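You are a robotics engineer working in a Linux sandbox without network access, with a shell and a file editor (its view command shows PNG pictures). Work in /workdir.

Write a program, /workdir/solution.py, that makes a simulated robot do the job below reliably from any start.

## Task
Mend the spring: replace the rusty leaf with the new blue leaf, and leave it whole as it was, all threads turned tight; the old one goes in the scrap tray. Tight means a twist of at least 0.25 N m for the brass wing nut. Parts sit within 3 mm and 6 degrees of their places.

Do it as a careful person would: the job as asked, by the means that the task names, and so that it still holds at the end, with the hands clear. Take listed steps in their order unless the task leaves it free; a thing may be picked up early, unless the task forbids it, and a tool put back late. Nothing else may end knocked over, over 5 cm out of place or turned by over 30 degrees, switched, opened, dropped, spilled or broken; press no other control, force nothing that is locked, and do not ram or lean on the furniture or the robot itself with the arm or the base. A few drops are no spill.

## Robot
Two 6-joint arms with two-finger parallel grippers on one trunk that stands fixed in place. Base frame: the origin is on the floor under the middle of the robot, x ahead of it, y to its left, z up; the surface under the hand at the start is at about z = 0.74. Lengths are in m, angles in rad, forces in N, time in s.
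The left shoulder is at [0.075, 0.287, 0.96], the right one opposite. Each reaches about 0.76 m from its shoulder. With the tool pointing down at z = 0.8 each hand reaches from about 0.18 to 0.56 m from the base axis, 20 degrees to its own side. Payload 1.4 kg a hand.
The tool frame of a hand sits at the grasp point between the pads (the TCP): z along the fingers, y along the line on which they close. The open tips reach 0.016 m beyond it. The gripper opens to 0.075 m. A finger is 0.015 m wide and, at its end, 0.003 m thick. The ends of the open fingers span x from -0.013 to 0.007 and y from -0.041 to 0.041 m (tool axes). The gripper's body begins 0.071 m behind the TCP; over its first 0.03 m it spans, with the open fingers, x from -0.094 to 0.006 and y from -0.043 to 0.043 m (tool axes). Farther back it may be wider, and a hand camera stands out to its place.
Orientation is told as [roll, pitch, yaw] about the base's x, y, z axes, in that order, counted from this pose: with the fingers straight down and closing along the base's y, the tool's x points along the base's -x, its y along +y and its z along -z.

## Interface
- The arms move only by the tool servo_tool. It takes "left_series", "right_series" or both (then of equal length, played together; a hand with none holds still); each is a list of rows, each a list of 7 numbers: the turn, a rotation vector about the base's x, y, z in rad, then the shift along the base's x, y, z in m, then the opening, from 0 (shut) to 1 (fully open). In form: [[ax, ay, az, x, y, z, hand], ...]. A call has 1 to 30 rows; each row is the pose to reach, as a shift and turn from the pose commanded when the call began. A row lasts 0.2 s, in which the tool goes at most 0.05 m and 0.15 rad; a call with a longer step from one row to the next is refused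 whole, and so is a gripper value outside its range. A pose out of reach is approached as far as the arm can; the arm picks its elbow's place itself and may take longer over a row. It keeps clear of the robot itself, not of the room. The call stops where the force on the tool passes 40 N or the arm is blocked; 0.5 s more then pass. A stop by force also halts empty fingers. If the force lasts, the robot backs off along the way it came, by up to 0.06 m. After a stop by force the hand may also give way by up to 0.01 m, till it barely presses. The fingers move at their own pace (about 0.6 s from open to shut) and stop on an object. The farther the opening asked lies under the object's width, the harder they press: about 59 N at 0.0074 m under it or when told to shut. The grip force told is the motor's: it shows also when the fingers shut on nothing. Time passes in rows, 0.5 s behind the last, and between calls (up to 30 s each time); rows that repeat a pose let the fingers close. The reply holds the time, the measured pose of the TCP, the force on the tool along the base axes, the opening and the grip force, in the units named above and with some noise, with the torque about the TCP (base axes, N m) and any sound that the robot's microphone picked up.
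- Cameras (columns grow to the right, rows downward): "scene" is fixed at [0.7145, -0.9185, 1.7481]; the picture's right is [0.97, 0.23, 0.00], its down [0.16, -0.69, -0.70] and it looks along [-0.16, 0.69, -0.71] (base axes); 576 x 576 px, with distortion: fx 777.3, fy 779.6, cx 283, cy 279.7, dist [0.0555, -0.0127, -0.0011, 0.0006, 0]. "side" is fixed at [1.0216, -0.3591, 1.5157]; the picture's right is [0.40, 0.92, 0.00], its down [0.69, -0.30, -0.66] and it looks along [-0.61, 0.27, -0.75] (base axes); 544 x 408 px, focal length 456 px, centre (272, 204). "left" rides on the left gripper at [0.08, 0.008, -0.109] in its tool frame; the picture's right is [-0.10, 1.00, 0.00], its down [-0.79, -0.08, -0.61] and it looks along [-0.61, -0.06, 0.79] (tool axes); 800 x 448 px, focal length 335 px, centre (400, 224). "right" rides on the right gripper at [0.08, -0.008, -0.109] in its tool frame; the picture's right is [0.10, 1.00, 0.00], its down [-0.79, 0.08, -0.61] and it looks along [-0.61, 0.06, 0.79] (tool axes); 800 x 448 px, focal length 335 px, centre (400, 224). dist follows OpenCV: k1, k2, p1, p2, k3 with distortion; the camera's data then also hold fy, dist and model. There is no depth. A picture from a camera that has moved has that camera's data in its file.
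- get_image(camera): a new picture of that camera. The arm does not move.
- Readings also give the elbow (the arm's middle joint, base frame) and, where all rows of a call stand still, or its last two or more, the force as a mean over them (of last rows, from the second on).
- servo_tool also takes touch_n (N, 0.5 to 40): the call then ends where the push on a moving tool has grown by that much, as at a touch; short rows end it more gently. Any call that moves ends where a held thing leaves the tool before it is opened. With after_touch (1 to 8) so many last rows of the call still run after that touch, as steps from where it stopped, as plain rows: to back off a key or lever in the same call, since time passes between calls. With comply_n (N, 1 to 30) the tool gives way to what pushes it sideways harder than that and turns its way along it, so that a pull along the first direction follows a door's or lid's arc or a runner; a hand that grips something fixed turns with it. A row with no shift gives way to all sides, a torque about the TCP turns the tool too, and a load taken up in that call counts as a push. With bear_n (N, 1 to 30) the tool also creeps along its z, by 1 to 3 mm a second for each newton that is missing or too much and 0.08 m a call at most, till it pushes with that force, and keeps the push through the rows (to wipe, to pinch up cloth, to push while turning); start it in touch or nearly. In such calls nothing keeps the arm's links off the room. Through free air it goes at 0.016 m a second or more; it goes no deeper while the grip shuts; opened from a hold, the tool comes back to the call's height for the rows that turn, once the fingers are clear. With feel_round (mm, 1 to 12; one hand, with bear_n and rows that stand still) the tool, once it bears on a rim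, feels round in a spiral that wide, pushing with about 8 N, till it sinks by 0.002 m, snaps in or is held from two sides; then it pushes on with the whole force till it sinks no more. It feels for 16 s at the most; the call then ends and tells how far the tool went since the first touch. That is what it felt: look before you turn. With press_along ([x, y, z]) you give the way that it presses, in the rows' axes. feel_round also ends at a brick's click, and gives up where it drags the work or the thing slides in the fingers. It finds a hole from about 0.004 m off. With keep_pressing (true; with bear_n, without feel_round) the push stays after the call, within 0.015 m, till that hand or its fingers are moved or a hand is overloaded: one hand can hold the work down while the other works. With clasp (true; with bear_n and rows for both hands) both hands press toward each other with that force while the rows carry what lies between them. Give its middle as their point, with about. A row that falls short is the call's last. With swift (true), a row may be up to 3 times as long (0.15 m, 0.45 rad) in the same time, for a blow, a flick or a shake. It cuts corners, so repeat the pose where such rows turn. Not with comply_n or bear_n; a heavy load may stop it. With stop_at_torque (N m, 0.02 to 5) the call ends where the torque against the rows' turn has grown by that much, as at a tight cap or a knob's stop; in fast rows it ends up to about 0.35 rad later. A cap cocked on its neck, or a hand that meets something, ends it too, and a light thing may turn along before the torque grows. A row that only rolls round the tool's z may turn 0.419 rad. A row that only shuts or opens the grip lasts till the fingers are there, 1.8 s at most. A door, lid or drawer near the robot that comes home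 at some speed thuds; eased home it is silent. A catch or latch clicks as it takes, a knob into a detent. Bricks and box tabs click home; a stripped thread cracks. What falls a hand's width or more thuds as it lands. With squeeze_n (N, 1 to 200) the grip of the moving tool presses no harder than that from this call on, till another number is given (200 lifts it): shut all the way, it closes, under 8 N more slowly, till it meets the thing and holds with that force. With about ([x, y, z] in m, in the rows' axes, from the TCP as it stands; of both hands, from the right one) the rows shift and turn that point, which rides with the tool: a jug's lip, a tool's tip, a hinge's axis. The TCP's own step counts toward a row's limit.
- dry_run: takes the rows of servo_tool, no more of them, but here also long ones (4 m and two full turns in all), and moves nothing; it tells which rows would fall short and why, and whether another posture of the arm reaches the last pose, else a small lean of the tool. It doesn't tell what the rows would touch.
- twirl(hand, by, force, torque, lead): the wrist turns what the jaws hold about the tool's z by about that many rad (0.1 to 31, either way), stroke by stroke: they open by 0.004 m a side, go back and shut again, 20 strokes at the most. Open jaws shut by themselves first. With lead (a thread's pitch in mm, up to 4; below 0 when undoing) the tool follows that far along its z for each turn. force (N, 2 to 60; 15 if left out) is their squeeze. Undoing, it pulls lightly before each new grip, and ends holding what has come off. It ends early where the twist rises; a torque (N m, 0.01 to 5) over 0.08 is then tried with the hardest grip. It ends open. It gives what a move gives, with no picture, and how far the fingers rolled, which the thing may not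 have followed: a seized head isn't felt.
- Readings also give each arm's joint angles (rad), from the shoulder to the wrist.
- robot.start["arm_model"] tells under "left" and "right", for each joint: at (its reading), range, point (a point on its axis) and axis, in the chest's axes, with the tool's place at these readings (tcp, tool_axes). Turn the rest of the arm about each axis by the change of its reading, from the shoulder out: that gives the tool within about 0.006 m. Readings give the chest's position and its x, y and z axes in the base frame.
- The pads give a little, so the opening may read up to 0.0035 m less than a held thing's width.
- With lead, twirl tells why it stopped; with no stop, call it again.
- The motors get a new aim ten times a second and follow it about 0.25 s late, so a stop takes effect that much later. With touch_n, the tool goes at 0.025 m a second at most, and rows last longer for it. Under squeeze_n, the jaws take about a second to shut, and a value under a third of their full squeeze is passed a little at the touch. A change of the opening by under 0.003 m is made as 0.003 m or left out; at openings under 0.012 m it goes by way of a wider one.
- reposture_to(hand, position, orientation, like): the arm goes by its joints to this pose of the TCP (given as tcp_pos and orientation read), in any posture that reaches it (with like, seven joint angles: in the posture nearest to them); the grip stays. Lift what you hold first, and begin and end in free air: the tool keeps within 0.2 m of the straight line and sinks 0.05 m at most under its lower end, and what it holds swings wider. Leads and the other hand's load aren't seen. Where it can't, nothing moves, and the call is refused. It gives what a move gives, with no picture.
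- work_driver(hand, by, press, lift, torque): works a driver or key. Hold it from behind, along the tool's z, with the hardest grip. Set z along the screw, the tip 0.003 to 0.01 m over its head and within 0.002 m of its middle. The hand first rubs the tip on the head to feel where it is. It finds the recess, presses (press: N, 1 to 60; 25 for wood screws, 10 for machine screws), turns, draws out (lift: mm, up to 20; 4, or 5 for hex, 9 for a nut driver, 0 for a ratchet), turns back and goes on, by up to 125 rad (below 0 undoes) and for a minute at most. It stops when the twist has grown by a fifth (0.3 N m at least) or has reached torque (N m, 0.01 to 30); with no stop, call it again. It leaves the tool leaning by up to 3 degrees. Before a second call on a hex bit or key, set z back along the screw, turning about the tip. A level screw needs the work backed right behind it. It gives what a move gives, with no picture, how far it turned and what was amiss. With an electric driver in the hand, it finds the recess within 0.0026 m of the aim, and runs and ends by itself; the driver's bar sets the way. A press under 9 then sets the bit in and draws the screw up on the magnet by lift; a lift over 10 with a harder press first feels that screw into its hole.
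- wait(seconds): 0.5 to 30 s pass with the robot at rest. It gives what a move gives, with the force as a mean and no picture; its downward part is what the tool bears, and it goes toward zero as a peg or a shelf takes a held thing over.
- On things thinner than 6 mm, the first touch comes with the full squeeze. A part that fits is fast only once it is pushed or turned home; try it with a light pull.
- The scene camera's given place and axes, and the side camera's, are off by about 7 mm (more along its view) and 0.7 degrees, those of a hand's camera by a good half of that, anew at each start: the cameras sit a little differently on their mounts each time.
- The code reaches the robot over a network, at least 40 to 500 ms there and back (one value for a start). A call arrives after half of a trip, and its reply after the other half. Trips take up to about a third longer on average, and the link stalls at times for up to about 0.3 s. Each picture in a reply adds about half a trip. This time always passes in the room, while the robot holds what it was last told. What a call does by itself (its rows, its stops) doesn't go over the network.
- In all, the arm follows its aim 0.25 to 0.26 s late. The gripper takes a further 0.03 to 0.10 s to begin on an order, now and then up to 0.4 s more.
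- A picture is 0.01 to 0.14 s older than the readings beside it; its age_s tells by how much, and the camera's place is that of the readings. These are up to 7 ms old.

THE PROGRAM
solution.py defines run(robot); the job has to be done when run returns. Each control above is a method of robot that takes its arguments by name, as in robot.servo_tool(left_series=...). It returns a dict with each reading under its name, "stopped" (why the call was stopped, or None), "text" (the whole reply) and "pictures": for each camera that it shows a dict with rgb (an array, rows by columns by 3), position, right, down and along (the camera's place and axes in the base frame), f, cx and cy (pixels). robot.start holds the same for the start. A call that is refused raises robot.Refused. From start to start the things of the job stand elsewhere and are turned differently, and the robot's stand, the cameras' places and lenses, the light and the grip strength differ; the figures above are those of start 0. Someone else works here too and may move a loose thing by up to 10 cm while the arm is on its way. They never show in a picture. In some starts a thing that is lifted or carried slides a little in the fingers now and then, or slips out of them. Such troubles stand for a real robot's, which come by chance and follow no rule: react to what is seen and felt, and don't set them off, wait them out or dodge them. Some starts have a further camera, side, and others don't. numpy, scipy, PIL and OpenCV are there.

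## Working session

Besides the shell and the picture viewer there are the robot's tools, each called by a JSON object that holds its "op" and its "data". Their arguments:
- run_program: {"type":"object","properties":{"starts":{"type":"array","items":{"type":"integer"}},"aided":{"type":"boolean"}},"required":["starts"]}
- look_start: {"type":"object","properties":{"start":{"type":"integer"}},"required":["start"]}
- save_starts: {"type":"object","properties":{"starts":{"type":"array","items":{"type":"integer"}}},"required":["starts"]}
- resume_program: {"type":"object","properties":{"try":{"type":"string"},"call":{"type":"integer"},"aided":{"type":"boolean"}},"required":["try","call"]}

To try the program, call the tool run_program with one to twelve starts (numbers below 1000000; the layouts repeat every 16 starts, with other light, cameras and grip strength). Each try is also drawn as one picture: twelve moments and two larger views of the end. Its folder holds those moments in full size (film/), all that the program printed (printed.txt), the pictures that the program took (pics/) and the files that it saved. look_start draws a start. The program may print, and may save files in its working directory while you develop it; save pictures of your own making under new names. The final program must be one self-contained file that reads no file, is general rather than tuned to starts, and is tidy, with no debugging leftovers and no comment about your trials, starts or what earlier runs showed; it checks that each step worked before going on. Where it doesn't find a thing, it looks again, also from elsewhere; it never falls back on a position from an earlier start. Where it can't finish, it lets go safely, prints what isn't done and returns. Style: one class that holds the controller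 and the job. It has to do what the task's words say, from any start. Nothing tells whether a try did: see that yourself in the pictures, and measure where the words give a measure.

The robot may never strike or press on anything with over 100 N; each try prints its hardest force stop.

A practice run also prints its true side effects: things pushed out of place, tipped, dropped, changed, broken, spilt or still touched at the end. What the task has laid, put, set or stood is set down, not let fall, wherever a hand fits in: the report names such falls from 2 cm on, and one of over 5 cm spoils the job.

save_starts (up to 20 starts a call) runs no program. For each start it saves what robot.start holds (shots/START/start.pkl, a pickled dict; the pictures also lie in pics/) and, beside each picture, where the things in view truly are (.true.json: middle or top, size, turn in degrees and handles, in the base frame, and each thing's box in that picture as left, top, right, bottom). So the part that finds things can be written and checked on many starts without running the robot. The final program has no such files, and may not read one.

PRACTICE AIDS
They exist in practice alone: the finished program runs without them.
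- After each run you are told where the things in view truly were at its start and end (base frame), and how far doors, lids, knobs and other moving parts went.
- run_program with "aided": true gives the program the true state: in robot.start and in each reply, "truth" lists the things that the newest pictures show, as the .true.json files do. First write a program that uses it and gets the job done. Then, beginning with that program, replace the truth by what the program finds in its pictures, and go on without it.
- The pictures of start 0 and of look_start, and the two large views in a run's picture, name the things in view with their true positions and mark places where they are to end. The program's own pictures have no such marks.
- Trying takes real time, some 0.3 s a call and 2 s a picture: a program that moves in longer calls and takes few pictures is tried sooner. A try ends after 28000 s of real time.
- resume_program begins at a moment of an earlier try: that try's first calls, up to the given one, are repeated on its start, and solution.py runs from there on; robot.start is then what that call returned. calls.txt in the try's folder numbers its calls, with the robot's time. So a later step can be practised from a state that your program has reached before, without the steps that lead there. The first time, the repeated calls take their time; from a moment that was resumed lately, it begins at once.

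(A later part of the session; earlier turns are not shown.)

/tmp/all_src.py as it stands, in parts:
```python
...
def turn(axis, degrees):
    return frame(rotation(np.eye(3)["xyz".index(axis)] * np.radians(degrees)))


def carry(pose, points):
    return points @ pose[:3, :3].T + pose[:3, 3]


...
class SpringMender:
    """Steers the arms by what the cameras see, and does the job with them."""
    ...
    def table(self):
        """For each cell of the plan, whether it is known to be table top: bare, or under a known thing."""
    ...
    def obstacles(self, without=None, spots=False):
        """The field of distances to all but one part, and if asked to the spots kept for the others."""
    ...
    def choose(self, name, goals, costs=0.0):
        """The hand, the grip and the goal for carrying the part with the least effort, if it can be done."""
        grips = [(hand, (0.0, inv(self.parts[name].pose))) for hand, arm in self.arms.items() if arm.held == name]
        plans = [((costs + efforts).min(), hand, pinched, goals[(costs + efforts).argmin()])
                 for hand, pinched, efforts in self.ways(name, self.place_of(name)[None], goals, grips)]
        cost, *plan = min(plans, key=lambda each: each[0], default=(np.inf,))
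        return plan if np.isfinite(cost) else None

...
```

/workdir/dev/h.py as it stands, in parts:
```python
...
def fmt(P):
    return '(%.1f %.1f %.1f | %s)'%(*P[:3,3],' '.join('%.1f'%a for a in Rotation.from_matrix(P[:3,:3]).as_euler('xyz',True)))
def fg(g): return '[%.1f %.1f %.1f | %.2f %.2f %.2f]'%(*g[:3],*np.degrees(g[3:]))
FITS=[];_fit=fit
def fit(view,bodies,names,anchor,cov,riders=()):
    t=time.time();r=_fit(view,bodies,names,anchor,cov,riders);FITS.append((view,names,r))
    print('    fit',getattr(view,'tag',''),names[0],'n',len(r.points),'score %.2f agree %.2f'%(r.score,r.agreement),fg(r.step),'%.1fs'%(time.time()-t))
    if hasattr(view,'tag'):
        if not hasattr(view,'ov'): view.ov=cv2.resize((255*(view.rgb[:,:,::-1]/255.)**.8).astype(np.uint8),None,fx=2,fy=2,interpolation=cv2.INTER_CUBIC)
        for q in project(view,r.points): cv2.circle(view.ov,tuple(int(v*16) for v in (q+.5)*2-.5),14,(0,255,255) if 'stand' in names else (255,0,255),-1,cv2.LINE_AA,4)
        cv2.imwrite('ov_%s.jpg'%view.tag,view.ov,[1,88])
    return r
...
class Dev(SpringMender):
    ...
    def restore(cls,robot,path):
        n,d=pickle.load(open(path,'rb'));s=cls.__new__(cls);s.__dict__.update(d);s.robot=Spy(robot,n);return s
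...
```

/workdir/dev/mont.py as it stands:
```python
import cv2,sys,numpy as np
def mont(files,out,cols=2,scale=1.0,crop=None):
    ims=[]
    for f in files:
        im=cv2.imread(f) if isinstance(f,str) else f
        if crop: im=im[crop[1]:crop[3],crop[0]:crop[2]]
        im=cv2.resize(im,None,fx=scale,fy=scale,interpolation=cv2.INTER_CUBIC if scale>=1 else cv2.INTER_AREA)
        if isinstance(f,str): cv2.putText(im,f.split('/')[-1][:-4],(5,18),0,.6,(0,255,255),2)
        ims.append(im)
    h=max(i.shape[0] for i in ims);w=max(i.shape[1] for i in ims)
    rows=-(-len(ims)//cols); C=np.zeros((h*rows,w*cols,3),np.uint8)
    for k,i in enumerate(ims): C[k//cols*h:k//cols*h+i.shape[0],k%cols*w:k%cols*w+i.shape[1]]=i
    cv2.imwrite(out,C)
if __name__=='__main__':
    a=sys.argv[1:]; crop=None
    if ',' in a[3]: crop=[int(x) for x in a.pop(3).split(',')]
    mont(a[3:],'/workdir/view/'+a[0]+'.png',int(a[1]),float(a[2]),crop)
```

{"op": "run_program", "data": {"starts": [100,101,102,103,104,105,106,107]}}

```text
start 100: the program ran to its end; ended at 23 s after 8 calls; force stops 0; side effects: none; picture: runs/019_start100/film.png
truly, at the start (base frame, m): long black leaf middle [0.435, 0.223, 0.804], turned -45.0 degrees; blue leaf middle [0.305, 0.289, 0.749], turned -139.0 degrees; short black leaf middle [0.435, 0.223, 0.826], turned -45.0 degrees; red clip pin middle [0.354, 0.294, 0.824], turned -45.0 degrees; red clip pin middle [0.507, 0.142, 0.824], turned -45.0 degrees; brass wing nut middle [0.435, 0.223, 0.844], turned -45.0 degrees; rusty leaf middle [0.435, 0.223, 0.815], turned -45.0 degrees; scrap top [0.53, -0.064, 0.744], turned -45.0 degrees; scrap tray middle [0.53, -0.064, 0.752], turned -45.0 degrees; leaflet middle [0.662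, 0.426, 0.873], turned -35.0 degrees
truly, at the end (base frame, m): long black leaf middle [0.435, 0.223, 0.804], turned -45.0 degrees; blue leaf middle [0.305, 0.289, 0.749], turned -139.0 degrees; short black leaf middle [0.435, 0.223, 0.826], turned -45.0 degrees; red clip pin middle [0.354, 0.294, 0.824], turned -45.0 degrees; red clip pin middle [0.507, 0.142, 0.824], turned -45.0 degrees; brass wing nut middle [0.435, 0.223, 0.844], turned -45.0 degrees; rusty leaf middle [0.435, 0.223, 0.815], turned -45.0 degrees; scrap top [0.53, -0.064, 0.744], turned -45.0 degrees; leaflet middle [0.662, 0.426, 0.873], turned -35.0 degrees
    fit  gripper n 540 score 0.00 agree 0.83 [-0.7 -0.1 0.2 | -0.05 0.42 0.26] 0.7s
    fit  gripper n 568 score 0.00 agree 0.82 [-1.2 -0.7 0.1 | -0.32 0.40 -0.12] 0.5s
    fit 000_left stand n 816 score 0.86 agree 0.86 [-6.6 0.9 0.8 | -0.90 0.96 1.66] 4.6s
    fit 000_right stand n 801 score 0.89 agree 0.91 [-0.2 -12.1 -2.7 | -2.13 -0.02 -0.85] 2.7s
  #1 t13 r -> (289 -535 259) off [-0.7 0.3 1.5 | -0.09 -0.34 -0.10] F [2. 3. 2.] M [-0.01  0.01 -0.03] w 75.0 
  #2 t15 l -> (-70 -20 210) off [-0.6 0.8 0.7 | 0.04 0.35 -0.10] F [-0. -1.  0.] M [-0.01  0.04 -0.01] w 75.0 
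    fit 003_left stand n 920 score 0.87 agree 0.88 [2.4 1.4 -0.5 | -0.21 -0.18 0.30] 3.9s
  #4 t19 l -> (-218 -12 261) off [-0.3 -0.4 1.0 | 0.46 -0.27 0.34] F [1. 2. 2.] M [ 0.04 -0.01  0.04] w 75.0 
    fit 005_scene stand n 455 score 0.83 agree 0.76 [-4.7 -18.9 11.6 | -0.17 0.30 -0.58] 0.6s
    fit 006_right stand n 388 score 0.82 agree 0.90 [-8.2 1.5 -1.9 | -0.84 0.93 -0.22] 0.8s
    fit 007_left stand n 826 score 0.82 agree 0.78 [0.3 2.3 1.4 | -0.12 0.37 0.10] 1.4s
    fit 008_side stand n 480 score 0.81 agree 0.82 [1.1 -6.5 -2.4 | 0.16 -0.53 -0.47] 1.0s
    fit 007_left blue leaf n 201 score 0.85 agree 0.83 [-1.0 -2.0 -0.2 | 0.11 -0.00 1.66] 0.3s
    meas blue leaf True (-138.4 -44.6 17.2 | 0.1 -0.0 85.7) 
    fit 008_side tray n 403 score 0.94 agree 0.74 [22.2 0.5 -0.3 | 0.26 -0.13 -0.25] 0.1s
    meas tray True (270.2 -133.5 -0.3 | 0.3 -0.1 -0.2) 
== checkpoint survey call 8

start 101: the program ran to its end; ended at 23 s after 8 calls; force stops 0; side effects: none; picture: runs/019_start101/film.png
truly, at the start (base frame, m): long black leaf middle [0.399, 0.117, 0.804], turned -45.0 degrees; blue leaf middle [0.277, 0.191, 0.749], turned 37.0 degrees; short black leaf middle [0.399, 0.117, 0.826], turned -45.0 degrees; red clip pin middle [0.318, 0.189, 0.824], turned -45.0 degrees; red clip pin middle [0.471, 0.036, 0.824], turned -45.0 degrees; brass wing nut middle [0.399, 0.117, 0.844], turned -45.0 degrees; rusty leaf middle [0.399, 0.117, 0.815], turned -45.0 degrees; scrap top [0.426, -0.066, 0.744], turned 144.0 degrees; scrap tray middle [0.426, -0.066, 0.752], turned 144.0 degrees; leaflet middle [0.524, 0.386, 0.873], turned -43.0 degrees
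truly, at the end (base frame, m): long black leaf middle [0.399, 0.117, 0.804], turned -45.0 degrees; blue leaf middle [0.277, 0.191, 0.749], turned 37.0 degrees; short black leaf middle [0.399, 0.117, 0.826], turned -45.0 degrees; red clip pin middle [0.318, 0.189, 0.824], turned -45.0 degrees; red clip pin middle [0.471, 0.036, 0.824], turned -45.0 degrees; brass wing nut middle [0.399, 0.117, 0.844], turned -45.0 degrees; rusty leaf middle [0.399, 0.117, 0.815], turned -45.0 degrees; scrap top [0.426, -0.066, 0.744], turned 144.0 degrees; leaflet middle [0.524, 0.386, 0.873], turned -43.0 degrees; scrap tray middle [0.426, -0.066, 0.752], turned 144.0 degrees
    fit  gripper n 535 score 0.00 agree 0.84 [-0.8 -0.0 -0.1 | 0.05 0.28 -0.14] 0.7s
    fit  gripper n 556 score 0.00 agree 0.84 [0.2 -0.3 0.0 | -0.11 0.01 0.32] 0.4s
    fit 000_left stand n 806 score 0.86 agree 0.85 [-11.3 8.1 1.4 | -0.09 -0.52 -4.18] 1.8s
    fit 000_right stand n 838 score 0.87 agree 0.90 [5.9 2.8 -3.2 | 1.26 -2.69 4.26] 2.8s
  #1 t12 r -> (256 -424 261) off [1.2 -0.9 -0.2 | -0.08 -0.34 -0.05] F [3. 2. 1.] M [-0.04  0.01  0.04] w 75.0 
  #2 t14 l -> (-70 -20 210) off [0.2 0.2 -0.3 | 0.30 0.05 0.01] F [7. 0. 1.] M [-0.04  0.04  0.04] w 75.0 
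    fit 003_left stand n 888 score 0.85 agree 0.83 [-0.2 1.3 -0.1 | 0.22 -0.13 0.30] 2.0s
  #4 t19 l -> (-264 88 261) off [-0.4 -1.2 1.0 | 0.40 -0.23 -0.31] F [ 1. -1. -0.] M [0.   0.04 0.05] w 75.0 
    fit 005_scene stand n 742 score 0.86 agree 0.79 [-1.0 0.9 -9.3 | 0.17 -0.13 0.50] 3.3s
    fit 006_right stand n 590 score 0.82 agree 0.82 [-0.2 -1.5 -2.4 | -1.13 0.56 -0.02] 1.1s
    fit 007_left stand n 1099 score 0.83 agree 0.70 [-2.7 -1.5 0.9 | 0.16 1.00 -0.05] 1.2s
    fit 008_side stand n 371 score 0.78 agree 0.80 [-3.9 -2.2 12.2 | -0.04 0.06 0.51] 0.9s
    fit 007_left blue leaf n 206 score 0.78 agree 0.86 [-14.7 1.8 -0.0 | 0.14 -0.11 -1.58] 0.2s
    meas blue leaf True (-136.9 -16.0 17.4 | 0.1 -0.1 -97.6) 
    fit 006_right tray n 527 score 0.86 agree 0.73 [15.7 -12.4 -0.3 | 0.11 -0.06 9.13] 0.6s
    meas tray True (147.7 -110.4 -0.3 | 0.1 -0.1 9.1) 
== checkpoint survey call 8

start 102: the program ran to its end; ended at 28 s after 8 calls; force stops 0; side effects: none; picture: runs/019_start102/film.png
truly, at the start (base frame, m): long black leaf middle [0.47, 0.046, 0.804], turned -45.0 degrees; blue leaf middle [0.255, 0.145, 0.749], turned -39.0 degrees; short black leaf middle [0.47, 0.046, 0.826], turned -45.0 degrees; red clip pin middle [0.389, 0.118, 0.824], turned -45.0 degrees; red clip pin middle [0.542, -0.035, 0.824], turned -45.0 degrees; brass wing nut middle [0.47, 0.046, 0.844], turned -45.0 degrees; rusty leaf middle [0.47, 0.046, 0.815], turned -45.0 degrees; scrap top [0.566, -0.24, 0.744], turned -45.0 degrees; scrap tray middle [0.566, -0.24, 0.752], turned -45.0 degrees
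truly, at the end (base frame, m): long black leaf middle [0.47, 0.046, 0.804], turned -45.0 degrees; blue leaf middle [0.255, 0.145, 0.749], turned -39.0 degrees; short black leaf middle [0.47, 0.046, 0.826], turned -45.0 degrees; red clip pin middle [0.389, 0.118, 0.824], turned -45.0 degrees; red clip pin middle [0.542, -0.035, 0.824], turned -45.0 degrees; brass wing nut middle [0.47, 0.046, 0.844], turned -45.0 degrees; rusty leaf middle [0.47, 0.046, 0.815], turned -45.0 degrees; scrap top [0.566, -0.24, 0.744], turned -45.0 degrees; scrap tray middle [0.566, -0.24, 0.752], turned -45.0 degrees
    fit  gripper n 587 score 0.00 agree 0.82 [-0.7 -0.1 0.1 | -0.12 0.17 -0.30] 0.3s
    fit  gripper n 534 score 0.00 agree 0.82 [-0.3 -0.1 0.2 | -0.03 0.26 0.38] 0.4s
    fit 000_left stand n 900 score 0.84 agree 0.78 [8.1 9.9 2.0 | 2.82 0.47 -0.43] 4.8s
    fit 000_right stand n 750 score 0.84 agree 0.90 [-5.7 1.2 -0.2 | 2.71 0.47 -1.31] 6.4s
  #1 t12 r -> (158 -421 264) off [1.2 0.4 1.4 | 0.04 -0.28 0.22] F [3. 3. 2.] M [-0.05  0.01 -0.06] w 74.9 
  #2 t17 l -> (-70 -20 210) off [0.6 -0.5 -0.9 | 0.02 0.12 -0.28] F [-5. -1. -2.] M [-0.02  0.01 -0.01] w 74.9 
    fit 003_left stand n 976 score 0.86 agree 0.87 [2.3 -3.4 0.7 | -0.65 -0.96 -0.18] 3.6s
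  #4 t23 l -> (-358 95 261) off [0.4 0.2 0.5 | 0.05 -0.18 -0.03] F [2. 1. 1.] M [0.06 0.01 0.06] w 74.9 
    fit 005_scene stand n 466 score 0.76 agree 0.76 [11.0 12.7 1.4 | -0.06 -0.45 -0.15] 3.5s
    fit 006_right stand n 593 score 0.82 agree 0.92 [4.9 3.7 0.4 | -0.90 -0.41 0.09] 2.7s
    fit 007_left stand n 907 score 0.84 agree 0.76 [-0.0 1.2 0.1 | -0.08 -0.02 0.04] 1.8s
    fit 008_side stand n 460 score 0.82 agree 0.78 [-0.1 4.2 8.6 | 0.02 0.10 -0.05] 2.1s
    fit 008_side blue leaf n 79 score 0.87 agree 0.89 [-24.0 1.2 0.1 | -0.04 0.08 2.57] 0.2s
    meas blue leaf True (-223.0 -83.1 17.5 | -0.0 0.1 6.6) 
    fit 003_left tray n 609 score 0.98 agree 0.54 [-44.7 -5.2 -0.9 | 0.00 0.36 0.13] 0.3s
    meas tray True (271.3 -135.2 -0.9 | 0.0 0.4 0.1) 
== checkpoint survey call 8

start 103: the program ran to its end; ended at 25 s after 8 calls; force stops 0; side effects: none; picture: runs/019_start103/film.png
truly, at the start (base frame, m): long black leaf middle [0.435, 0.152, 0.804], turned -45.0 degrees; blue leaf middle [0.343, 0.187, 0.749], turned -132.0 degrees; short black leaf middle [0.435, 0.152, 0.826], turned -45.0 degrees; red clip pin middle [0.354, 0.224, 0.824], turned -45.0 degrees; red clip pin middle [0.507, 0.071, 0.824], turned -45.0 degrees; brass wing nut middle [0.435, 0.152, 0.844], turned -45.0 degrees; rusty leaf middle [0.435, 0.152, 0.815], turned -45.0 degrees; scrap top [0.53, -0.134, 0.744], turned -45.0 degrees; scrap tray middle [0.53, -0.134, 0.752], turned -45.0 degrees; leaflet middle [0.614, 0.338, 0.873], turned -46.0 degrees
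truly, at the end (base frame, m): long black leaf middle [0.435, 0.152, 0.804], turned -45.0 degrees; blue leaf middle [0.343, 0.187, 0.749], turned -132.0 degrees; short black leaf middle [0.435, 0.152, 0.826], turned -45.0 degrees; red clip pin middle [0.354, 0.224, 0.824], turned -45.0 degrees; red clip pin middle [0.507, 0.071, 0.824], turned -45.0 degrees; brass wing nut middle [0.435, 0.152, 0.844], turned -45.0 degrees; rusty leaf middle [0.435, 0.152, 0.815], turned -45.0 degrees; scrap top [0.53, -0.134, 0.744], turned -45.0 degrees; leaflet middle [0.614, 0.338, 0.873], turned -46.0 degrees; scrap tray middle [0.53, -0.134, 0.752], turned -45.0 degrees
    fit  gripper n 592 score 0.00 agree 0.80 [-0.7 0.2 -0.2 | 0.14 0.14 -0.50] 0.3s
    fit  gripper n 573 score 0.00 agree 0.80 [-0.3 -0.1 -0.1 | 0.01 0.10 0.13] 0.2s
    fit 000_left stand n 886 score 0.87 agree 0.81 [-5.9 5.4 1.2 | 1.31 -1.33 0.68] 6.2s
    fit 000_right stand n 784 score 0.85 agree 0.81 [-10.2 5.3 -1.1 | 3.29 -0.11 -0.20] 4.4s
  #1 t13 r -> (256 -471 263) off [2.2 -0.2 2.4 | 0.12 -0.22 -0.03] F [1. 1. 1.] M [-0.04 -0.02 -0.01] w 75.1 
  #2 t15 l -> (-70 -20 210) off [1.4 2.0 -1.0 | 0.07 0.31 -0.14] F [ 0. -1.  1.] M [-0.07  0.03  0.  ] w 75.1 
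    fit 003_left stand n 891 score 0.86 agree 0.90 [1.4 0.1 -1.3 | 0.04 -0.21 0.33] 4.2s
  #4 t21 l -> (-261 44 262) off [0.3 -2.1 0.8 | 0.27 -0.06 -0.30] F [2. 2. 1.] M [0.06 0.03 0.03] w 75.1 
    fit 005_scene stand n 566 score 0.86 agree 0.78 [1.7 8.1 -5.3 | 0.30 0.04 0.80] 3.6s
    fit 006_right stand n 521 score 0.80 agree 0.76 [2.6 3.1 -0.1 | -1.21 -0.10 0.19] 2.2s
    fit 007_left stand n 706 score 0.81 agree 0.77 [-0.2 3.4 1.3 | 0.13 0.63 0.07] 1.7s
    fit 008_side stand n 243 score 0.72 agree 0.76 [8.9 -7.7 -0.7 | -0.11 -0.13 -0.22] 0.9s
    fit 007_left blue leaf n 297 score 0.80 agree 0.78 [2.9 1.2 -0.1 | 0.10 -0.06 1.02] 0.8s
    meas blue leaf True (-90.0 -39.8 17.3 | 0.1 -0.1 -87.0) 
    fit 005_scene tray n 431 score 0.97 agree 0.56 [5.9 -17.0 -0.2 | -0.05 -0.28 -0.26] 0.3s
    meas tray True (269.9 -135.0 -0.2 | -0.1 -0.3 -0.3) 
== checkpoint survey call 8

start 104: the program ran to its end; ended at 25 s after 8 calls; force stops 0; side effects: none; picture: runs/019_start104/film.png
truly, at the start (base frame, m): long black leaf middle [0.4, 0.187, 0.804], turned -45.0 degrees; blue leaf middle [0.348, 0.264, 0.749], turned -133.0 degrees; short black leaf middle [0.4, 0.187, 0.826], turned -45.0 degrees; red clip pin middle [0.318, 0.259, 0.824], turned -45.0 degrees; red clip pin middle [0.471, 0.106, 0.824], turned -45.0 degrees; brass wing nut middle [0.4, 0.187, 0.844], turned -45.0 degrees; rusty leaf middle [0.4, 0.187, 0.815], turned -45.0 degrees; scrap top [0.495, -0.099, 0.744], turned -45.0 degrees; scrap tray middle [0.495, -0.099, 0.752], turned -45.0 degrees
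truly, at the end (base frame, m): long black leaf middle [0.4, 0.187, 0.804], turned -45.0 degrees; blue leaf middle [0.348, 0.264, 0.749], turned -133.0 degrees; short black leaf middle [0.4, 0.187, 0.826], turned -45.0 degrees; red clip pin middle [0.318, 0.259, 0.824], turned -45.0 degrees; red clip pin middle [0.471, 0.106, 0.824], turned -45.0 degrees; brass wing nut middle [0.4, 0.187, 0.844], turned -45.0 degrees; rusty leaf middle [0.4, 0.187, 0.815], turned -45.0 degrees; scrap top [0.495, -0.099, 0.744], turned -45.0 degrees; leaflet middle [0.651, 0.402, 0.873], turned -46.0 degrees; scrap tray middle [0.495, -0.099, 0.752], turned -45.0 degrees
    fit  gripper n 583 score 0.00 agree 0.78 [-0.3 -0.3 -0.0 | -0.05 0.20 0.13] 0.3s
    fit  gripper n 526 score 0.00 agree 0.85 [0.1 0.2 0.0 | 0.14 0.04 0.20] 0.4s
    fit 000_left stand n 972 score 0.84 agree 0.71 [-3.0 15.4 5.5 | 0.94 3.90 -4.95] 5.3s
    fit 000_right stand n 877 score 0.88 agree 0.90 [15.8 8.3 -1.9 | -2.44 0.65 2.12] 2.5s
  #1 t13 r -> (296 -479 260) off [3.3 1.4 0.6 | 0.14 -0.66 -0.12] F [2. 1. 2.] M [-0.02 -0.03 -0.06] w 75.0 
  #2 t17 l -> (-70 -20 210) off [-0.2 -4.1 -1.2 | -0.32 0.55 0.22] F [0. 1. 1.] M [-0.01 -0.01 -0.03] w 75.0 
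    fit 003_left stand n 831 score 0.85 agree 0.88 [0.2 -4.3 -1.2 | -0.86 -0.55 -0.45] 3.4s
  #4 t22 l -> (-214 42 259) off [-1.6 0.3 0.5 | 0.04 0.05 0.08] F [ 1.  0. -1.] M [ 0.03 -0.    0.02] w 75.0 
    fit 005_scene stand n 547 score 0.85 agree 0.74 [-8.3 2.1 -7.5 | -0.16 -0.06 -0.43] 3.7s
    fit 006_right stand n 442 score 0.83 agree 0.87 [-2.6 9.4 -1.0 | -0.56 1.01 0.18] 0.7s
    fit 007_left stand n 706 score 0.81 agree 0.76 [-0.7 -0.0 -0.3 | -0.04 -0.13 0.13] 1.8s
    fit 008_side stand n 273 score 0.74 agree 0.73 [-0.6 -4.3 1.4 | -0.09 -0.27 -1.48] 0.8s
    fit 007_left blue leaf n 201 score 0.97 agree 0.85 [-0.7 -3.4 -0.3 | 0.07 0.03 0.47] 0.4s
    meas blue leaf True (-91.1 17.9 17.1 | 0.1 0.0 92.5) 
    fit 003_left tray n 612 score 0.97 agree 0.56 [-40.8 -5.0 -0.9 | 0.11 0.37 0.07] 1.0s
    meas tray True (271.2 -135.0 -0.9 | 0.1 0.4 0.1) 
== checkpoint survey call 8

start 105: the program ran to its end; ended at 29 s after 8 calls; force stops 0; side effects: none; picture: runs/019_start105/film.png
truly, at the start (base frame, m): long black leaf middle [0.47, 0.117, 0.804], turned -45.0 degrees; blue leaf middle [0.263, 0.12, 0.749], turned -48.0 degrees; short black leaf middle [0.47, 0.117, 0.826], turned -45.0 degrees; red clip pin middle [0.389, 0.188, 0.824], turned -45.0 degrees; red clip pin middle [0.542, 0.036, 0.824], turned -45.0 degrees; brass wing nut middle [0.47, 0.117, 0.844], turned -45.0 degrees; rusty leaf middle [0.47, 0.117, 0.815], turned -45.0 degrees; scrap top [0.566, -0.17, 0.744], turned -45.0 degrees; leaflet middle [0.581, 0.308, 0.873], turned -25.0 degrees; scrap tray middle [0.566, -0.17, 0.752], turned -45.0 degrees
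truly, at the end (base frame, m): long black leaf middle [0.47, 0.117, 0.804], turned -45.0 degrees; blue leaf middle [0.263, 0.12, 0.749], turned -48.0 degrees; short black leaf middle [0.47, 0.117, 0.826], turned -45.0 degrees; red clip pin middle [0.389, 0.188, 0.824], turned -45.0 degrees; red clip pin middle [0.542, 0.036, 0.824], turned -45.0 degrees; brass wing nut middle [0.47, 0.117, 0.844], turned -45.0 degrees; rusty leaf middle [0.47, 0.117, 0.815], turned -45.0 degrees; scrap top [0.566, -0.17, 0.744], turned -45.0 degrees; leaflet middle [0.581, 0.308, 0.873], turned -25.0 degrees; scrap tray middle [0.566, -0.17, 0.752], turned -45.0 degrees
    fit  gripper n 552 score 0.00 agree 0.81 [-0.1 -0.8 0.0 | -0.41 -0.05 -0.14] 0.7s
    fit  gripper n 595 score 0.00 agree 0.77 [0.0 -0.5 -0.0 | -0.16 0.02 0.21] 1.0s
    fit 000_left stand n 905 score 0.82 agree 0.76 [9.3 -7.0 1.5 | 0.65 0.30 -2.14] 4.4s
    fit 000_right stand n 708 score 0.81 agree 0.90 [1.7 -5.1 -2.1 | -0.43 0.36 0.38] 2.3s
  #1 t12 r -> (201 -478 262) off [-0.0 -0.6 0.7 | 0.16 -0.11 0.06] F [2. 2. 2.] M [-0.06 -0.01 -0.03] w 75.1 
  #2 t17 l -> (-70 -20 210) off [-0.2 -0.6 -1.8 | 0.04 0.28 -0.12] F [-4. -1. -2.] M [-0.06  0.04 -0.03] w 75.1 
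    fit 003_left stand n 1001 score 0.87 agree 0.86 [-1.0 -1.4 0.2 | -1.17 -0.66 -0.29] 3.8s
  #4 t23 l -> (-313 39 261) off [0.6 0.9 1.3 | 0.45 -0.26 0.21] F [2. 2. 2.] M [ 0.03 -0.    0.01] w 75.1 
    fit 005_scene stand n 684 score 0.83 agree 0.75 [-0.1 10.8 13.1 | 0.28 -0.12 -0.28] 1.0s
    fit 006_right stand n 565 score 0.83 agree 0.92 [1.4 5.8 -2.1 | -0.60 0.44 0.12] 1.2s
    fit 007_left stand n 994 score 0.82 agree 0.72 [-0.7 0.2 -0.4 | -0.09 -0.12 0.07] 1.5s
    fit 008_side stand n 330 score 0.75 agree 0.85 [13.6 -8.1 -2.5 | -0.57 -0.52 -0.28] 0.9s
    fit 005_scene blue leaf n 166 score 0.99 agree 0.96 [-11.5 -0.7 0.0 | 0.08 -0.13 0.92] 0.1s
    meas blue leaf True (-148.5 -144.5 17.4 | 0.1 -0.1 -3.1) 
    fit 008_side tray n 312 score 0.94 agree 0.75 [10.2 -2.0 -0.1 | 0.04 -0.11 -0.37] 0.1s
    meas tray True (270.2 -136.0 -0.1 | 0.0 -0.1 -0.4) 
== checkpoint survey call 8

start 106: the program ran to its end; ended at 27 s after 8 calls; force stops 0; side effects: none; picture: runs/019_start106/film.png
truly, at the start (base frame, m): long black leaf middle [0.47, 0.046, 0.804], turned -45.0 degrees; blue leaf middle [0.259, 0.111, 0.749], turned -38.0 degrees; short black leaf middle [0.47, 0.046, 0.826], turned -45.0 degrees; red clip pin middle [0.389, 0.118, 0.824], turned -45.0 degrees; red clip pin middle [0.542, -0.035, 0.824], turned -45.0 degrees; brass wing nut middle [0.47, 0.046, 0.844], turned -45.0 degrees; rusty leaf middle [0.47, 0.046, 0.815], turned -45.0 degrees; scrap top [0.566, -0.24, 0.744], turned -45.0 degrees; scrap tray middle [0.566, -0.24, 0.752], turned -45.0 degrees; leaflet middle [0.594, 0.259, 0.873], turned -45.0 degrees
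truly, at the end (base frame, m): long black leaf middle [0.47, 0.046, 0.804], turned -45.0 degrees; blue leaf middle [0.259, 0.111, 0.749], turned -38.0 degrees; short black leaf middle [0.47, 0.046, 0.826], turned -45.0 degrees; red clip pin middle [0.389, 0.118, 0.824], turned -45.0 degrees; red clip pin middle [0.542, -0.035, 0.824], turned -45.0 degrees; brass wing nut middle [0.47, 0.046, 0.844], turned -45.0 degrees; rusty leaf middle [0.47, 0.046, 0.815], turned -45.0 degrees; scrap top [0.566, -0.24, 0.744], turned -45.0 degrees; leaflet middle [0.594, 0.259, 0.873], turned -45.0 degrees; scrap tray middle [0.566, -0.24, 0.752], turned -45.0 degrees
    fit  gripper n 564 score 0.00 agree 0.81 [-0.4 0.1 -0.1 | 0.02 0.11 -0.07] 0.8s
    fit  gripper n 543 score 0.00 agree 0.79 [-0.3 -2.1 -0.0 | -1.07 0.07 0.02] 0.9s
    fit 000_left stand n 959 score 0.82 agree 0.80 [-5.4 44.0 -2.0 | -3.88 -0.89 -0.93] 3.5s
    fit 000_right stand n 716 score 0.84 agree 0.82 [-4.1 4.8 -7.8 | 2.07 -1.54 3.77] 3.6s
  #1 t12 r -> (157 -420 260) off [0.9 -1.3 1.3 | -0.38 -0.17 -0.07] F [1. 1. 1.] M [-0.01  0.03 -0.04] w 75.0 
  #2 t17 l -> (-70 -20 210) off [0.8 -0.2 -0.1 | -0.10 0.11 -0.12] F [-5. -1. -2.] M [-0.06 -0.01 -0.05] w 75.0 
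    fit 003_left stand n 896 score 0.86 agree 0.91 [-0.3 11.3 -0.1 | -0.96 0.69 -0.16] 1.6s
  #4 t23 l -> (-376 82 261) off [1.6 0.9 1.7 | 0.40 -0.16 0.15] F [3. 2. 2.] M [0.04 0.05 0.01] w 75.0 
    fit 005_scene stand n 508 score 0.85 agree 0.77 [-19.1 -23.7 -15.9 | -0.77 -0.51 2.45] 2.0s
    fit 006_right stand n 624 score 0.82 agree 0.84 [3.6 2.6 1.1 | -1.50 -0.39 0.39] 1.0s
    fit 007_left stand n 971 score 0.82 agree 0.78 [-0.1 0.1 0.3 | -0.19 0.02 0.07] 1.1s
    fit 008_side stand n 364 score 0.79 agree 0.79 [-18.0 -0.5 -3.1 | -0.36 0.08 1.20] 0.8s
    fit 005_scene blue leaf n 91 score 0.95 agree 0.89 [-12.6 2.9 0.0 | -0.08 -0.13 -0.47] 0.1s
    meas blue leaf True (-195.6 -104.4 17.4 | -0.1 -0.1 7.5) 
    fit 007_left tray n 330 score 0.98 agree 0.52 [-55.1 3.7 -0.1 | -0.56 0.01 -0.57] 0.2s
    meas tray True (268.9 -134.3 -0.1 | -0.6 0.0 -0.6) 
== checkpoint survey call 8

start 107: the program ran to its end; ended at 20 s after 8 calls; force stops 0; side effects: none; picture: runs/019_start107/film.png
truly, at the start (base frame, m): long black leaf middle [0.4, 0.258, 0.804], turned -45.0 degrees; blue leaf middle [0.169, 0.404, 0.749], turned -62.0 degrees; short black leaf middle [0.4, 0.258, 0.826], turned -45.0 degrees; red clip pin middle [0.318, 0.33, 0.824], turned -45.0 degrees; red clip pin middle [0.471, 0.177, 0.824], turned -45.0 degrees; brass wing nut middle [0.4, 0.258, 0.844], turned -45.0 degrees; rusty leaf middle [0.4, 0.258, 0.815], turned -45.0 degrees; scrap top [0.422, 0.081, 0.744], turned -43.0 degrees; leaflet middle [0.491, 0.47, 0.873], turned -65.0 degrees; scrap tray middle [0.422, 0.081, 0.752], turned -43.0 degrees
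truly, at the end (base frame, m): long black leaf middle [0.4, 0.258, 0.804], turned -45.0 degrees; blue leaf middle [0.169, 0.404, 0.749], turned -62.0 degrees; short black leaf middle [0.4, 0.258, 0.826], turned -45.0 degrees; red clip pin middle [0.318, 0.33, 0.824], turned -45.0 degrees; red clip pin middle [0.471, 0.177, 0.824], turned -45.0 degrees; brass wing nut middle [0.4, 0.258, 0.844], turned -45.0 degrees; rusty leaf middle [0.4, 0.258, 0.815], turned -45.0 degrees; scrap top [0.422, 0.081, 0.744], turned -43.0 degrees; leaflet middle [0.491, 0.47, 0.873], turned -65.0 degrees; scrap tray middle [0.422, 0.081, 0.752], turned -43.0 degrees
    fit  gripper n 593 score 0.00 agree 0.79 [-0.1 0.5 -0.1 | 0.29 -0.04 -0.26] 0.2s
    fit  gripper n 567 score 0.00 agree 0.74 [-1.0 -0.7 0.0 | -0.21 0.24 -0.35] 0.2s
    fit 000_left stand n 705 score 0.86 agree 0.84 [0.2 5.5 0.7 | -0.94 -0.31 -2.30] 1.6s
    fit 000_right stand n 172 score 0.72 agree 0.42 [0.4 -0.4 1.8 | -0.70 2.25 0.12] 0.5s
  #1 t10 r -> (357 -529 259) off [0.3 -0.1 -0.5 | 0.23 -0.23 -0.00] F [2. 2. 1.] M [ 0.01 -0.04  0.01] w 75.0 
  #2 t12 l -> (-70 -20 210) off [0.3 0.6 -2.1 | 0.07 0.05 -0.11] F [2. 2. 0.] M [-0.01  0.06  0.01] w 75.0 
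    fit 003_left stand n 857 score 0.87 agree 0.91 [0.6 -0.7 -0.3 | 0.14 -0.36 -0.22] 6.5s
  #4 t16 l -> (-162 -16 259) off [-2.7 -1.2 -0.7 | -0.04 -0.05 -0.14] F [ 0. -1. -2.] M [0.04 0.01 0.  ] w 75.0 
    fit 005_scene stand n 607 score 0.83 agree 0.85 [-0.7 4.1 -4.2 | 0.61 -0.20 0.86] 2.3s
    fit 006_right stand n 258 score 0.81 agree 0.75 [-0.1 9.3 -5.1 | 0.05 1.70 0.08] 1.1s
    fit 007_left stand n 675 score 0.85 agree 0.84 [-0.5 -1.2 0.8 | 0.22 -0.04 0.03] 2.8s
    fit 008_side stand n 333 score 0.75 agree 0.84 [-5.5 -2.6 -3.8 | -0.04 0.18 0.35] 1.6s
    fit 005_scene blue leaf n 55 score 0.96 agree 0.87 [-12.5 -2.1 0.0 | -0.00 -0.02 2.89] 0.3s
    meas blue leaf True (-266.9 -60.8 17.4 | -0.0 -0.0 -17.1) 
    fit 003_left tray n 645 score 0.95 agree 0.42 [-1.8 -5.7 -1.1 | 0.63 0.39 -1.41] 1.1s
    meas tray False (144.0 -102.0 0.0 | 0.0 0.0 4.0) 
    fit 005_scene tray n 422 score 0.88 agree 0.78 [-1.2 6.9 -0.1 | 0.05 0.12 -5.73] 0.9s
    meas tray True (142.2 -108.6 -0.1 | 0.0 0.1 -177.7) 
== checkpoint survey call 8
```

```bash
cd /workdir; python - <<'E'
s=open('dev/h.py').read()
s=s.replace("FITS=[];_fit=fit","""_print=print;QUIET=[True]
def print(*a,**k):
    if QUIET[0]:
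        with open('log.txt','a') as f: _print(*a,file=f)
    else: _print(*a,**k)
FITS=[];_fit=fit""")
s=s.replace("FITS.append((view,names,r))","")
open('dev/h.py','w').write(s)
E
grep -n "_print" dev/h.py
```

```text
7:np.set_printoptions(precision=2,suppress=True,linewidth=200)
11:_print=print;QUIET=[True]
14:        with open('log.txt','a') as f: _print(*a,file=f)
15:    else: _print(*a,**k)
```

{"op": "run_program", "data": {"starts": [108,109,110,111,112,113,114,115], "aided": true}}

```text
start 108: the program ran to its end; ended at 29 s after 8 calls; force stops 0; side effects: none; picture: runs/020_start108/film.png
truly, at the start (base frame, m): long black leaf middle [0.435, 0.152, 0.804], turned -45.0 degrees; blue leaf middle [0.264, 0.213, 0.749], turned -48.0 degrees; short black leaf middle [0.435, 0.152, 0.826], turned -45.0 degrees; red clip pin middle [0.354, 0.224, 0.824], turned -45.0 degrees; red clip pin middle [0.507, 0.071, 0.824], turned -45.0 degrees; brass wing nut middle [0.435, 0.152, 0.844], turned -45.0 degrees; rusty leaf middle [0.435, 0.152, 0.815], turned -45.0 degrees; scrap top [0.53, -0.134, 0.744], turned -45.0 degrees; scrap tray middle [0.53, -0.134, 0.752], turned -45.0 degrees; leaflet middle [0.627, 0.35, 0.873], turned -53.0 degrees
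truly, at the end (base frame, m): long black leaf middle [0.435, 0.152, 0.804], turned -45.0 degrees; blue leaf middle [0.264, 0.213, 0.749], turned -48.0 degrees; short black leaf middle [0.435, 0.152, 0.826], turned -45.0 degrees; red clip pin middle [0.354, 0.224, 0.824], turned -45.0 degrees; red clip pin middle [0.507, 0.071, 0.824], turned -45.0 degrees; brass wing nut middle [0.435, 0.152, 0.844], turned -45.0 degrees; rusty leaf middle [0.435, 0.152, 0.815], turned -45.0 degrees; scrap top [0.53, -0.134, 0.744], turned -45.0 degrees; leaflet middle [0.627, 0.35, 0.873], turned -53.0 degrees; scrap tray middle [0.53, -0.134, 0.752], turned -45.0 degrees

start 109: the program ran to its end; ended at 26 s after 8 calls; force stops 0; side effects: none; picture: runs/020_start109/film.png
truly, at the start (base frame, m): long black leaf middle [0.47, 0.046, 0.804], turned -45.0 degrees; blue leaf middle [0.24, 0.139, 0.749], turned -52.0 degrees; short black leaf middle [0.47, 0.046, 0.826], turned -45.0 degrees; red clip pin middle [0.389, 0.118, 0.824], turned -45.0 degrees; red clip pin middle [0.542, -0.035, 0.824], turned -45.0 degrees; brass wing nut middle [0.47, 0.046, 0.844], turned -45.0 degrees; rusty leaf middle [0.47, 0.046, 0.815], turned -45.0 degrees; scrap top [0.566, -0.24, 0.744], turned -45.0 degrees; leaflet middle [0.565, 0.268, 0.873], turned -25.0 degrees; scrap tray middle [0.566, -0.24, 0.752], turned -45.0 degrees
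truly, at the end (base frame, m): long black leaf middle [0.47, 0.046, 0.804], turned -45.0 degrees; blue leaf middle [0.24, 0.139, 0.749], turned -52.0 degrees; short black leaf middle [0.47, 0.046, 0.826], turned -45.0 degrees; red clip pin middle [0.389, 0.118, 0.824], turned -45.0 degrees; red clip pin middle [0.542, -0.035, 0.824], turned -45.0 degrees; brass wing nut middle [0.47, 0.046, 0.844], turned -45.0 degrees; rusty leaf middle [0.47, 0.046, 0.815], turned -45.0 degrees; scrap top [0.566, -0.24, 0.744], turned -45.0 degrees; leaflet middle [0.565, 0.268, 0.873], turned -25.0 degrees; scrap tray middle [0.566, -0.24, 0.752], turned -45.0 degrees

start 110: the program ran to its end; ended at 25 s after 8 calls; force stops 0; side effects: none; picture: runs/020_start110/film.png
truly, at the start (base frame, m): long black leaf middle [0.435, 0.081, 0.804], turned -45.0 degrees; blue leaf middle [0.255, 0.15, 0.749], turned -65.0 degrees; short black leaf middle [0.435, 0.081, 0.826], turned -45.0 degrees; red clip pin middle [0.354, 0.153, 0.824], turned -45.0 degrees; red clip pin middle [0.507, 0.0, 0.824], turned -45.0 degrees; brass wing nut middle [0.435, 0.081, 0.844], turned -45.0 degrees; rusty leaf middle [0.435, 0.081, 0.815], turned -45.0 degrees; scrap top [0.53, -0.205, 0.744], turned -45.0 degrees; scrap tray middle [0.53, -0.205, 0.752], turned -45.0 degrees; leaflet middle [0.602, 0.306, 0.873], turned -51.0 degrees
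truly, at the end (base frame, m): long black leaf middle [0.435, 0.081, 0.804], turned -45.0 degrees; blue leaf middle [0.255, 0.15, 0.749], turned -65.0 degrees; short black leaf middle [0.435, 0.081, 0.826], turned -45.0 degrees; red clip pin middle [0.354, 0.153, 0.824], turned -45.0 degrees; red clip pin middle [0.507, 0.0, 0.824], turned -45.0 degrees; brass wing nut middle [0.435, 0.081, 0.844], turned -45.0 degrees; rusty leaf middle [0.435, 0.081, 0.815], turned -45.0 degrees; scrap top [0.53, -0.205, 0.744], turned -45.0 degrees; leaflet middle [0.602, 0.306, 0.873], turned -51.0 degrees; scrap tray middle [0.53, -0.205, 0.752], turned -45.0 degrees

start 111: the program ran to its end; ended at 24 s after 8 calls; force stops 0; side effects: none; picture: runs/020_start111/film.png
truly, at the start (base frame, m): long black leaf middle [0.47, 0.046, 0.804], turned -45.0 degrees; blue leaf middle [0.305, 0.108, 0.749], turned -49.0 degrees; short black leaf middle [0.47, 0.046, 0.826], turned -45.0 degrees; red clip pin middle [0.389, 0.118, 0.824], turned -45.0 degrees; red clip pin middle [0.542, -0.035, 0.824], turned -45.0 degrees; brass wing nut middle [0.47, 0.046, 0.844], turned -45.0 degrees; rusty leaf middle [0.47, 0.046, 0.815], turned -45.0 degrees; scrap top [0.566, -0.24, 0.744], turned -45.0 degrees; leaflet middle [0.615, 0.146, 0.873], turned -36.0 degrees; scrap tray middle [0.566, -0.24, 0.752], turned -45.0 degrees
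truly, at the end (base frame, m): long black leaf middle [0.47, 0.046, 0.804], turned -45.0 degrees; blue leaf middle [0.305, 0.108, 0.749], turned -49.0 degrees; short black leaf middle [0.47, 0.046, 0.826], turned -45.0 degrees; red clip pin middle [0.389, 0.118, 0.824], turned -45.0 degrees; red clip pin middle [0.542, -0.035, 0.824], turned -45.0 degrees; brass wing nut middle [0.47, 0.046, 0.844], turned -45.0 degrees; rusty leaf middle [0.47, 0.046, 0.815], turned -45.0 degrees; scrap top [0.566, -0.24, 0.744], turned -45.0 degrees; scrap tray middle [0.566, -0.24, 0.752], turned -45.0 degrees; leaflet middle [0.615, 0.146, 0.873], turned -36.0 degrees

start 112: the program ran to its end; ended at 27 s after 8 calls; force stops 0; side effects: none; picture: runs/020_start112/film.png
truly, at the start (base frame, m): long black leaf middle [0.47, 0.046, 0.804], turned -45.0 degrees; blue leaf middle [0.281, 0.096, 0.749], turned -50.0 degrees; short black leaf middle [0.47, 0.046, 0.826], turned -45.0 degrees; red clip pin middle [0.389, 0.118, 0.824], turned -45.0 degrees; red clip pin middle [0.542, -0.035, 0.824], turned -45.0 degrees; brass wing nut middle [0.47, 0.046, 0.844], turned -45.0 degrees; rusty leaf middle [0.47, 0.046, 0.815], turned -45.0 degrees; scrap top [0.566, -0.24, 0.744], turned -45.0 degrees; scrap tray middle [0.566, -0.24, 0.752], turned -45.0 degrees
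truly, at the end (base frame, m): long black leaf middle [0.47, 0.046, 0.804], turned -45.0 degrees; blue leaf middle [0.281, 0.096, 0.749], turned -50.0 degrees; short black leaf middle [0.47, 0.046, 0.826], turned -45.0 degrees; red clip pin middle [0.389, 0.118, 0.824], turned -45.0 degrees; red clip pin middle [0.542, -0.035, 0.824], turned -45.0 degrees; brass wing nut middle [0.47, 0.046, 0.844], turned -45.0 degrees; rusty leaf middle [0.47, 0.046, 0.815], turned -45.0 degrees; scrap top [0.566, -0.24, 0.744], turned -45.0 degrees; scrap tray middle [0.566, -0.24, 0.752], turned -45.0 degrees; leaflet middle [0.69, 0.267, 0.873], turned -39.0 degrees

start 113: the program ran to its end; ended at 25 s after 8 calls; force stops 0; side effects: none; picture: runs/020_start113/film.png
truly, at the start (base frame, m): long black leaf middle [0.435, 0.223, 0.804], turned -45.0 degrees; blue leaf middle [0.24, 0.177, 0.749], turned -36.0 degrees; short black leaf middle [0.435, 0.223, 0.826], turned -45.0 degrees; red clip pin middle [0.354, 0.294, 0.824], turned -45.0 degrees; red clip pin middle [0.507, 0.142, 0.824], turned -45.0 degrees; brass wing nut middle [0.435, 0.223, 0.844], turned -45.0 degrees; rusty leaf middle [0.435, 0.223, 0.815], turned -45.0 degrees; scrap top [0.53, -0.064, 0.744], turned -45.0 degrees; scrap tray middle [0.53, -0.064, 0.752], turned -45.0 degrees; leaflet middle [0.594, 0.416, 0.873], turned -63.0 degrees
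truly, at the end (base frame, m): long black leaf middle [0.435, 0.223, 0.804], turned -45.0 degrees; blue leaf middle [0.24, 0.177, 0.749], turned -36.0 degrees; short black leaf middle [0.435, 0.223, 0.826], turned -45.0 degrees; red clip pin middle [0.354, 0.294, 0.824], turned -45.0 degrees; red clip pin middle [0.507, 0.142, 0.824], turned -45.0 degrees; brass wing nut middle [0.435, 0.223, 0.844], turned -45.0 degrees; rusty leaf middle [0.435, 0.223, 0.815], turned -45.0 degrees; scrap top [0.53, -0.064, 0.744], turned -45.0 degrees; leaflet middle [0.594, 0.416, 0.873], turned -63.0 degrees

start 114: the program ran to its end; ended at 25 s after 8 calls; force stops 0; side effects: none; picture: runs/020_start114/film.png
truly, at the start (base frame, m): long black leaf middle [0.399, 0.188, 0.804], turned -45.0 degrees; blue leaf middle [0.267, 0.146, 0.749], turned -37.0 degrees; short black leaf middle [0.399, 0.188, 0.826], turned -45.0 degrees; red clip pin middle [0.318, 0.259, 0.824], turned -45.0 degrees; red clip pin middle [0.471, 0.107, 0.824], turned -45.0 degrees; brass wing nut middle [0.399, 0.188, 0.844], turned -45.0 degrees; rusty leaf middle [0.399, 0.188, 0.815], turned -45.0 degrees; scrap top [0.495, -0.099, 0.744], turned -45.0 degrees; leaflet middle [0.5, 0.343, 0.873], turned -56.0 degrees; scrap tray middle [0.495, -0.099, 0.752], turned -45.0 degrees
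truly, at the end (base frame, m): long black leaf middle [0.399, 0.188, 0.804], turned -45.0 degrees; blue leaf middle [0.267, 0.146, 0.749], turned -37.0 degrees; short black leaf middle [0.399, 0.188, 0.826], turned -45.0 degrees; red clip pin middle [0.318, 0.259, 0.824], turned -45.0 degrees; red clip pin middle [0.471, 0.107, 0.824], turned -45.0 degrees; brass wing nut middle [0.399, 0.188, 0.844], turned -45.0 degrees; rusty leaf middle [0.399, 0.188, 0.815], turned -45.0 degrees; scrap top [0.495, -0.099, 0.744], turned -45.0 degrees; leaflet middle [0.5, 0.343, 0.873], turned -56.0 degrees; scrap tray middle [0.495, -0.099, 0.752], turned -45.0 degrees

start 115: the program ran to its end; ended at 23 s after 8 calls; force stops 0; side effects: none; picture: runs/020_start115/film.png
truly, at the start (base frame, m): long black leaf middle [0.47, 0.258, 0.804], turned -45.0 degrees; blue leaf middle [0.209, 0.439, 0.749], turned -51.0 degrees; short black leaf middle [0.47, 0.258, 0.826], turned -45.0 degrees; red clip pin middle [0.389, 0.33, 0.824], turned -45.0 degrees; red clip pin middle [0.542, 0.177, 0.824], turned -45.0 degrees; brass wing nut middle [0.47, 0.258, 0.844], turned -45.0 degrees; rusty leaf middle [0.47, 0.258, 0.815], turned -45.0 degrees; scrap top [0.566, -0.028, 0.744], turned -45.0 degrees; leaflet middle [0.561, 0.487, 0.873], turned -66.0 degrees; scrap tray middle [0.566, -0.028, 0.752], turned -45.0 degrees
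truly, at the end (base frame, m): long black leaf middle [0.47, 0.258, 0.804], turned -45.0 degrees; blue leaf middle [0.209, 0.439, 0.749], turned -51.0 degrees; short black leaf middle [0.47, 0.258, 0.826], turned -45.0 degrees; red clip pin middle [0.389, 0.33, 0.824], turned -45.0 degrees; red clip pin middle [0.542, 0.177, 0.824], turned -45.0 degrees; brass wing nut middle [0.47, 0.258, 0.844], turned -45.0 degrees; rusty leaf middle [0.47, 0.258, 0.815], turned -45.0 degrees; scrap top [0.566, -0.028, 0.744], turned -45.0 degrees; leaflet middle [0.561, 0.487, 0.873], turned -66.0 degrees
```

```bash
cd /workdir; cat > dev/off.py <<'E'
from h import *
QUIET[0]=False
class NoRobot:
    start={}
def load(L,name='survey'):
    n=96+L if L>=4 else 112+L
    f=glob.glob('/workdir/runs/0[12]?_start%d/cp_%s.pkl'%(n,name))[0]
    s=Dev.restore(NoRobot(),f);fresh=SpringMender(type('R',(),{'start':pickle.load(open('/workdir/shots/%d/start.pkl'%L,'rb'))}))
    for k,p in fresh.parts.items(): p.pose=s.parts[k].pose
    s.parts=fresh.parts
    for k,v in fresh.__dict__.items(): s.__dict__.setdefault(k,v)
    return s
def px(p): return np.c_[(p[:,0]+520)*.5,(380-p[:,1])*.5]
def plan(s,extra=()):
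    t=s.table();f=s.obstacles()
    im=np.zeros(t.shape+(3,),np.uint8)+60;im[t]=(170,200,220);im[f[:,:,25]<1]=(120,120,120)
    im=cv2.resize(im.transpose(1,0,2)[::-1],None,fx=2,fy=2,interpolation=cv2.INTER_NEAREST)[70:70+370].copy()
    col={'stand':(0,120,0),'rusty leaf':(0,80,180),'short leaf':(0,0,0),'blue leaf':(255,60,0),'nut':(0,180,220),'left pin':(0,0,255),'right pin':(0,0,255),'tray':(255,255,255)}
    for n,p in s.parts.items():
        for P,th in((p.pose,-1),(p.spot,1)):
            if P is not None: cv2.drawContours(im,[cv2.convexHull(px(carry(P,p.shape.corners)).astype(np.int32))],0,col[n],th)
    for pts,c in extra: cv2.drawContours(im,[cv2.convexHull(px(pts).astype(np.int32))],0,c,1)
    return im
E
cat > dev/o1.py <<'E'
from off import *
from mont import mont
ims=[]
for L in range(16):
    s=load(L);t=time.time();im=plan(s);cv2.putText(im,str(L),(5,20),0,.7,(0,255,255),2);ims.append(im)
    b=s.parts['blue leaf'];t=time.time()
    r=s.choose('blue leaf',np.array([b.home,b.home@turn('z',180)]))
    print(L,fmt(b.pose),fmt(s.parts['tray'].pose),None if r is None else (r[0],fmt(r[1])),'%.1fs'%(time.time()-t))
mont(ims,'/workdir/view/plans.png',4,.9)
E
cd dev; python o1.py
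```

```text
0 (-167.5 -99.0 17.4 | 0.0 -0.1 -5.8) (269.5 -136.4 -0.1 | 0.3 -0.3 -0.5) ('left', '(-2.5 0.0 11.1 | 180.0 18.0 180.0)') 0.4s
1 (-105.7 -170.7 17.4 | -0.0 0.1 -170.6) (268.1 -136.2 -0.1 | 0.0 0.1 0.0) None 0.3s
2 (-65.2 -123.0 17.4 | -0.0 -0.1 -172.1) (267.2 -138.5 -0.0 | 0.2 -0.0 -0.0) None 0.3s
3 (-313.1 -57.2 17.4 | -0.0 0.2 -6.2) (267.0 -135.4 -0.1 | -0.0 -0.2 0.1) ('left', '(2.4 0.0 9.9 | 180.0 0.0 180.0)') 0.3s
4 (-138.4 -44.6 17.2 | 0.1 -0.0 85.7) (270.2 -133.5 -0.3 | 0.3 -0.1 -0.2) None 0.3s
5 (-136.9 -16.0 17.4 | 0.1 -0.1 -97.6) (147.7 -110.4 -0.3 | 0.1 -0.1 9.1) None 0.3s
6 (-223.0 -83.1 17.5 | -0.0 0.1 6.6) (271.3 -135.2 -0.9 | 0.0 0.4 0.1) None 0.3s
7 (-90.0 -39.8 17.3 | 0.1 -0.1 -87.0) (269.9 -135.0 -0.2 | -0.1 -0.3 -0.3) None 0.3s
8 (-91.1 17.9 17.1 | 0.1 0.0 92.5) (271.2 -135.0 -0.9 | 0.1 0.4 0.1) None 0.3s
9 (-148.5 -144.5 17.4 | 0.1 -0.1 -3.1) (270.2 -136.0 -0.1 | 0.0 -0.1 -0.4) ('left', '(-0.3 0.0 10.8 | 180.0 10.0 180.0)') 0.4s
10 (-195.6 -104.4 17.4 | -0.1 -0.1 7.5) (268.9 -134.3 -0.1 | -0.6 0.0 -0.6) None 0.3s
11 (-266.9 -60.8 17.4 | -0.0 -0.0 -17.1) (142.2 -108.6 -0.1 | 0.0 0.1 -177.7) None 0.3s
12 (-163.5 -77.9 17.4 | -0.0 -0.0 -3.3) (269.7 -133.1 -0.2 | -0.1 -0.3 -0.0) ('left', '(-2.5 0.0 11.1 | 180.0 18.0 180.0)') 0.4s
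13 (-229.0 -96.5 17.5 | -0.1 -0.0 -6.9) (270.6 -134.1 -0.3 | 0.3 -0.1 -0.1) None 0.3s
14 (-175.2 -79.1 17.5 | 0.1 -0.2 -20.2) (271.1 -135.0 -1.1 | 0.2 0.5 0.1) ('left', '(-4.4 0.0 11.2 | 180.0 25.0 180.0)') 0.4s
15 (-161.4 -72.9 17.3 | 0.0 0.0 175.8) (271.3 -134.9 -0.9 | 0.2 0.4 0.0) ('left', '(4.4 -0.0 11.2 | 180.0 25.0 -0.0)') 0.4s
```

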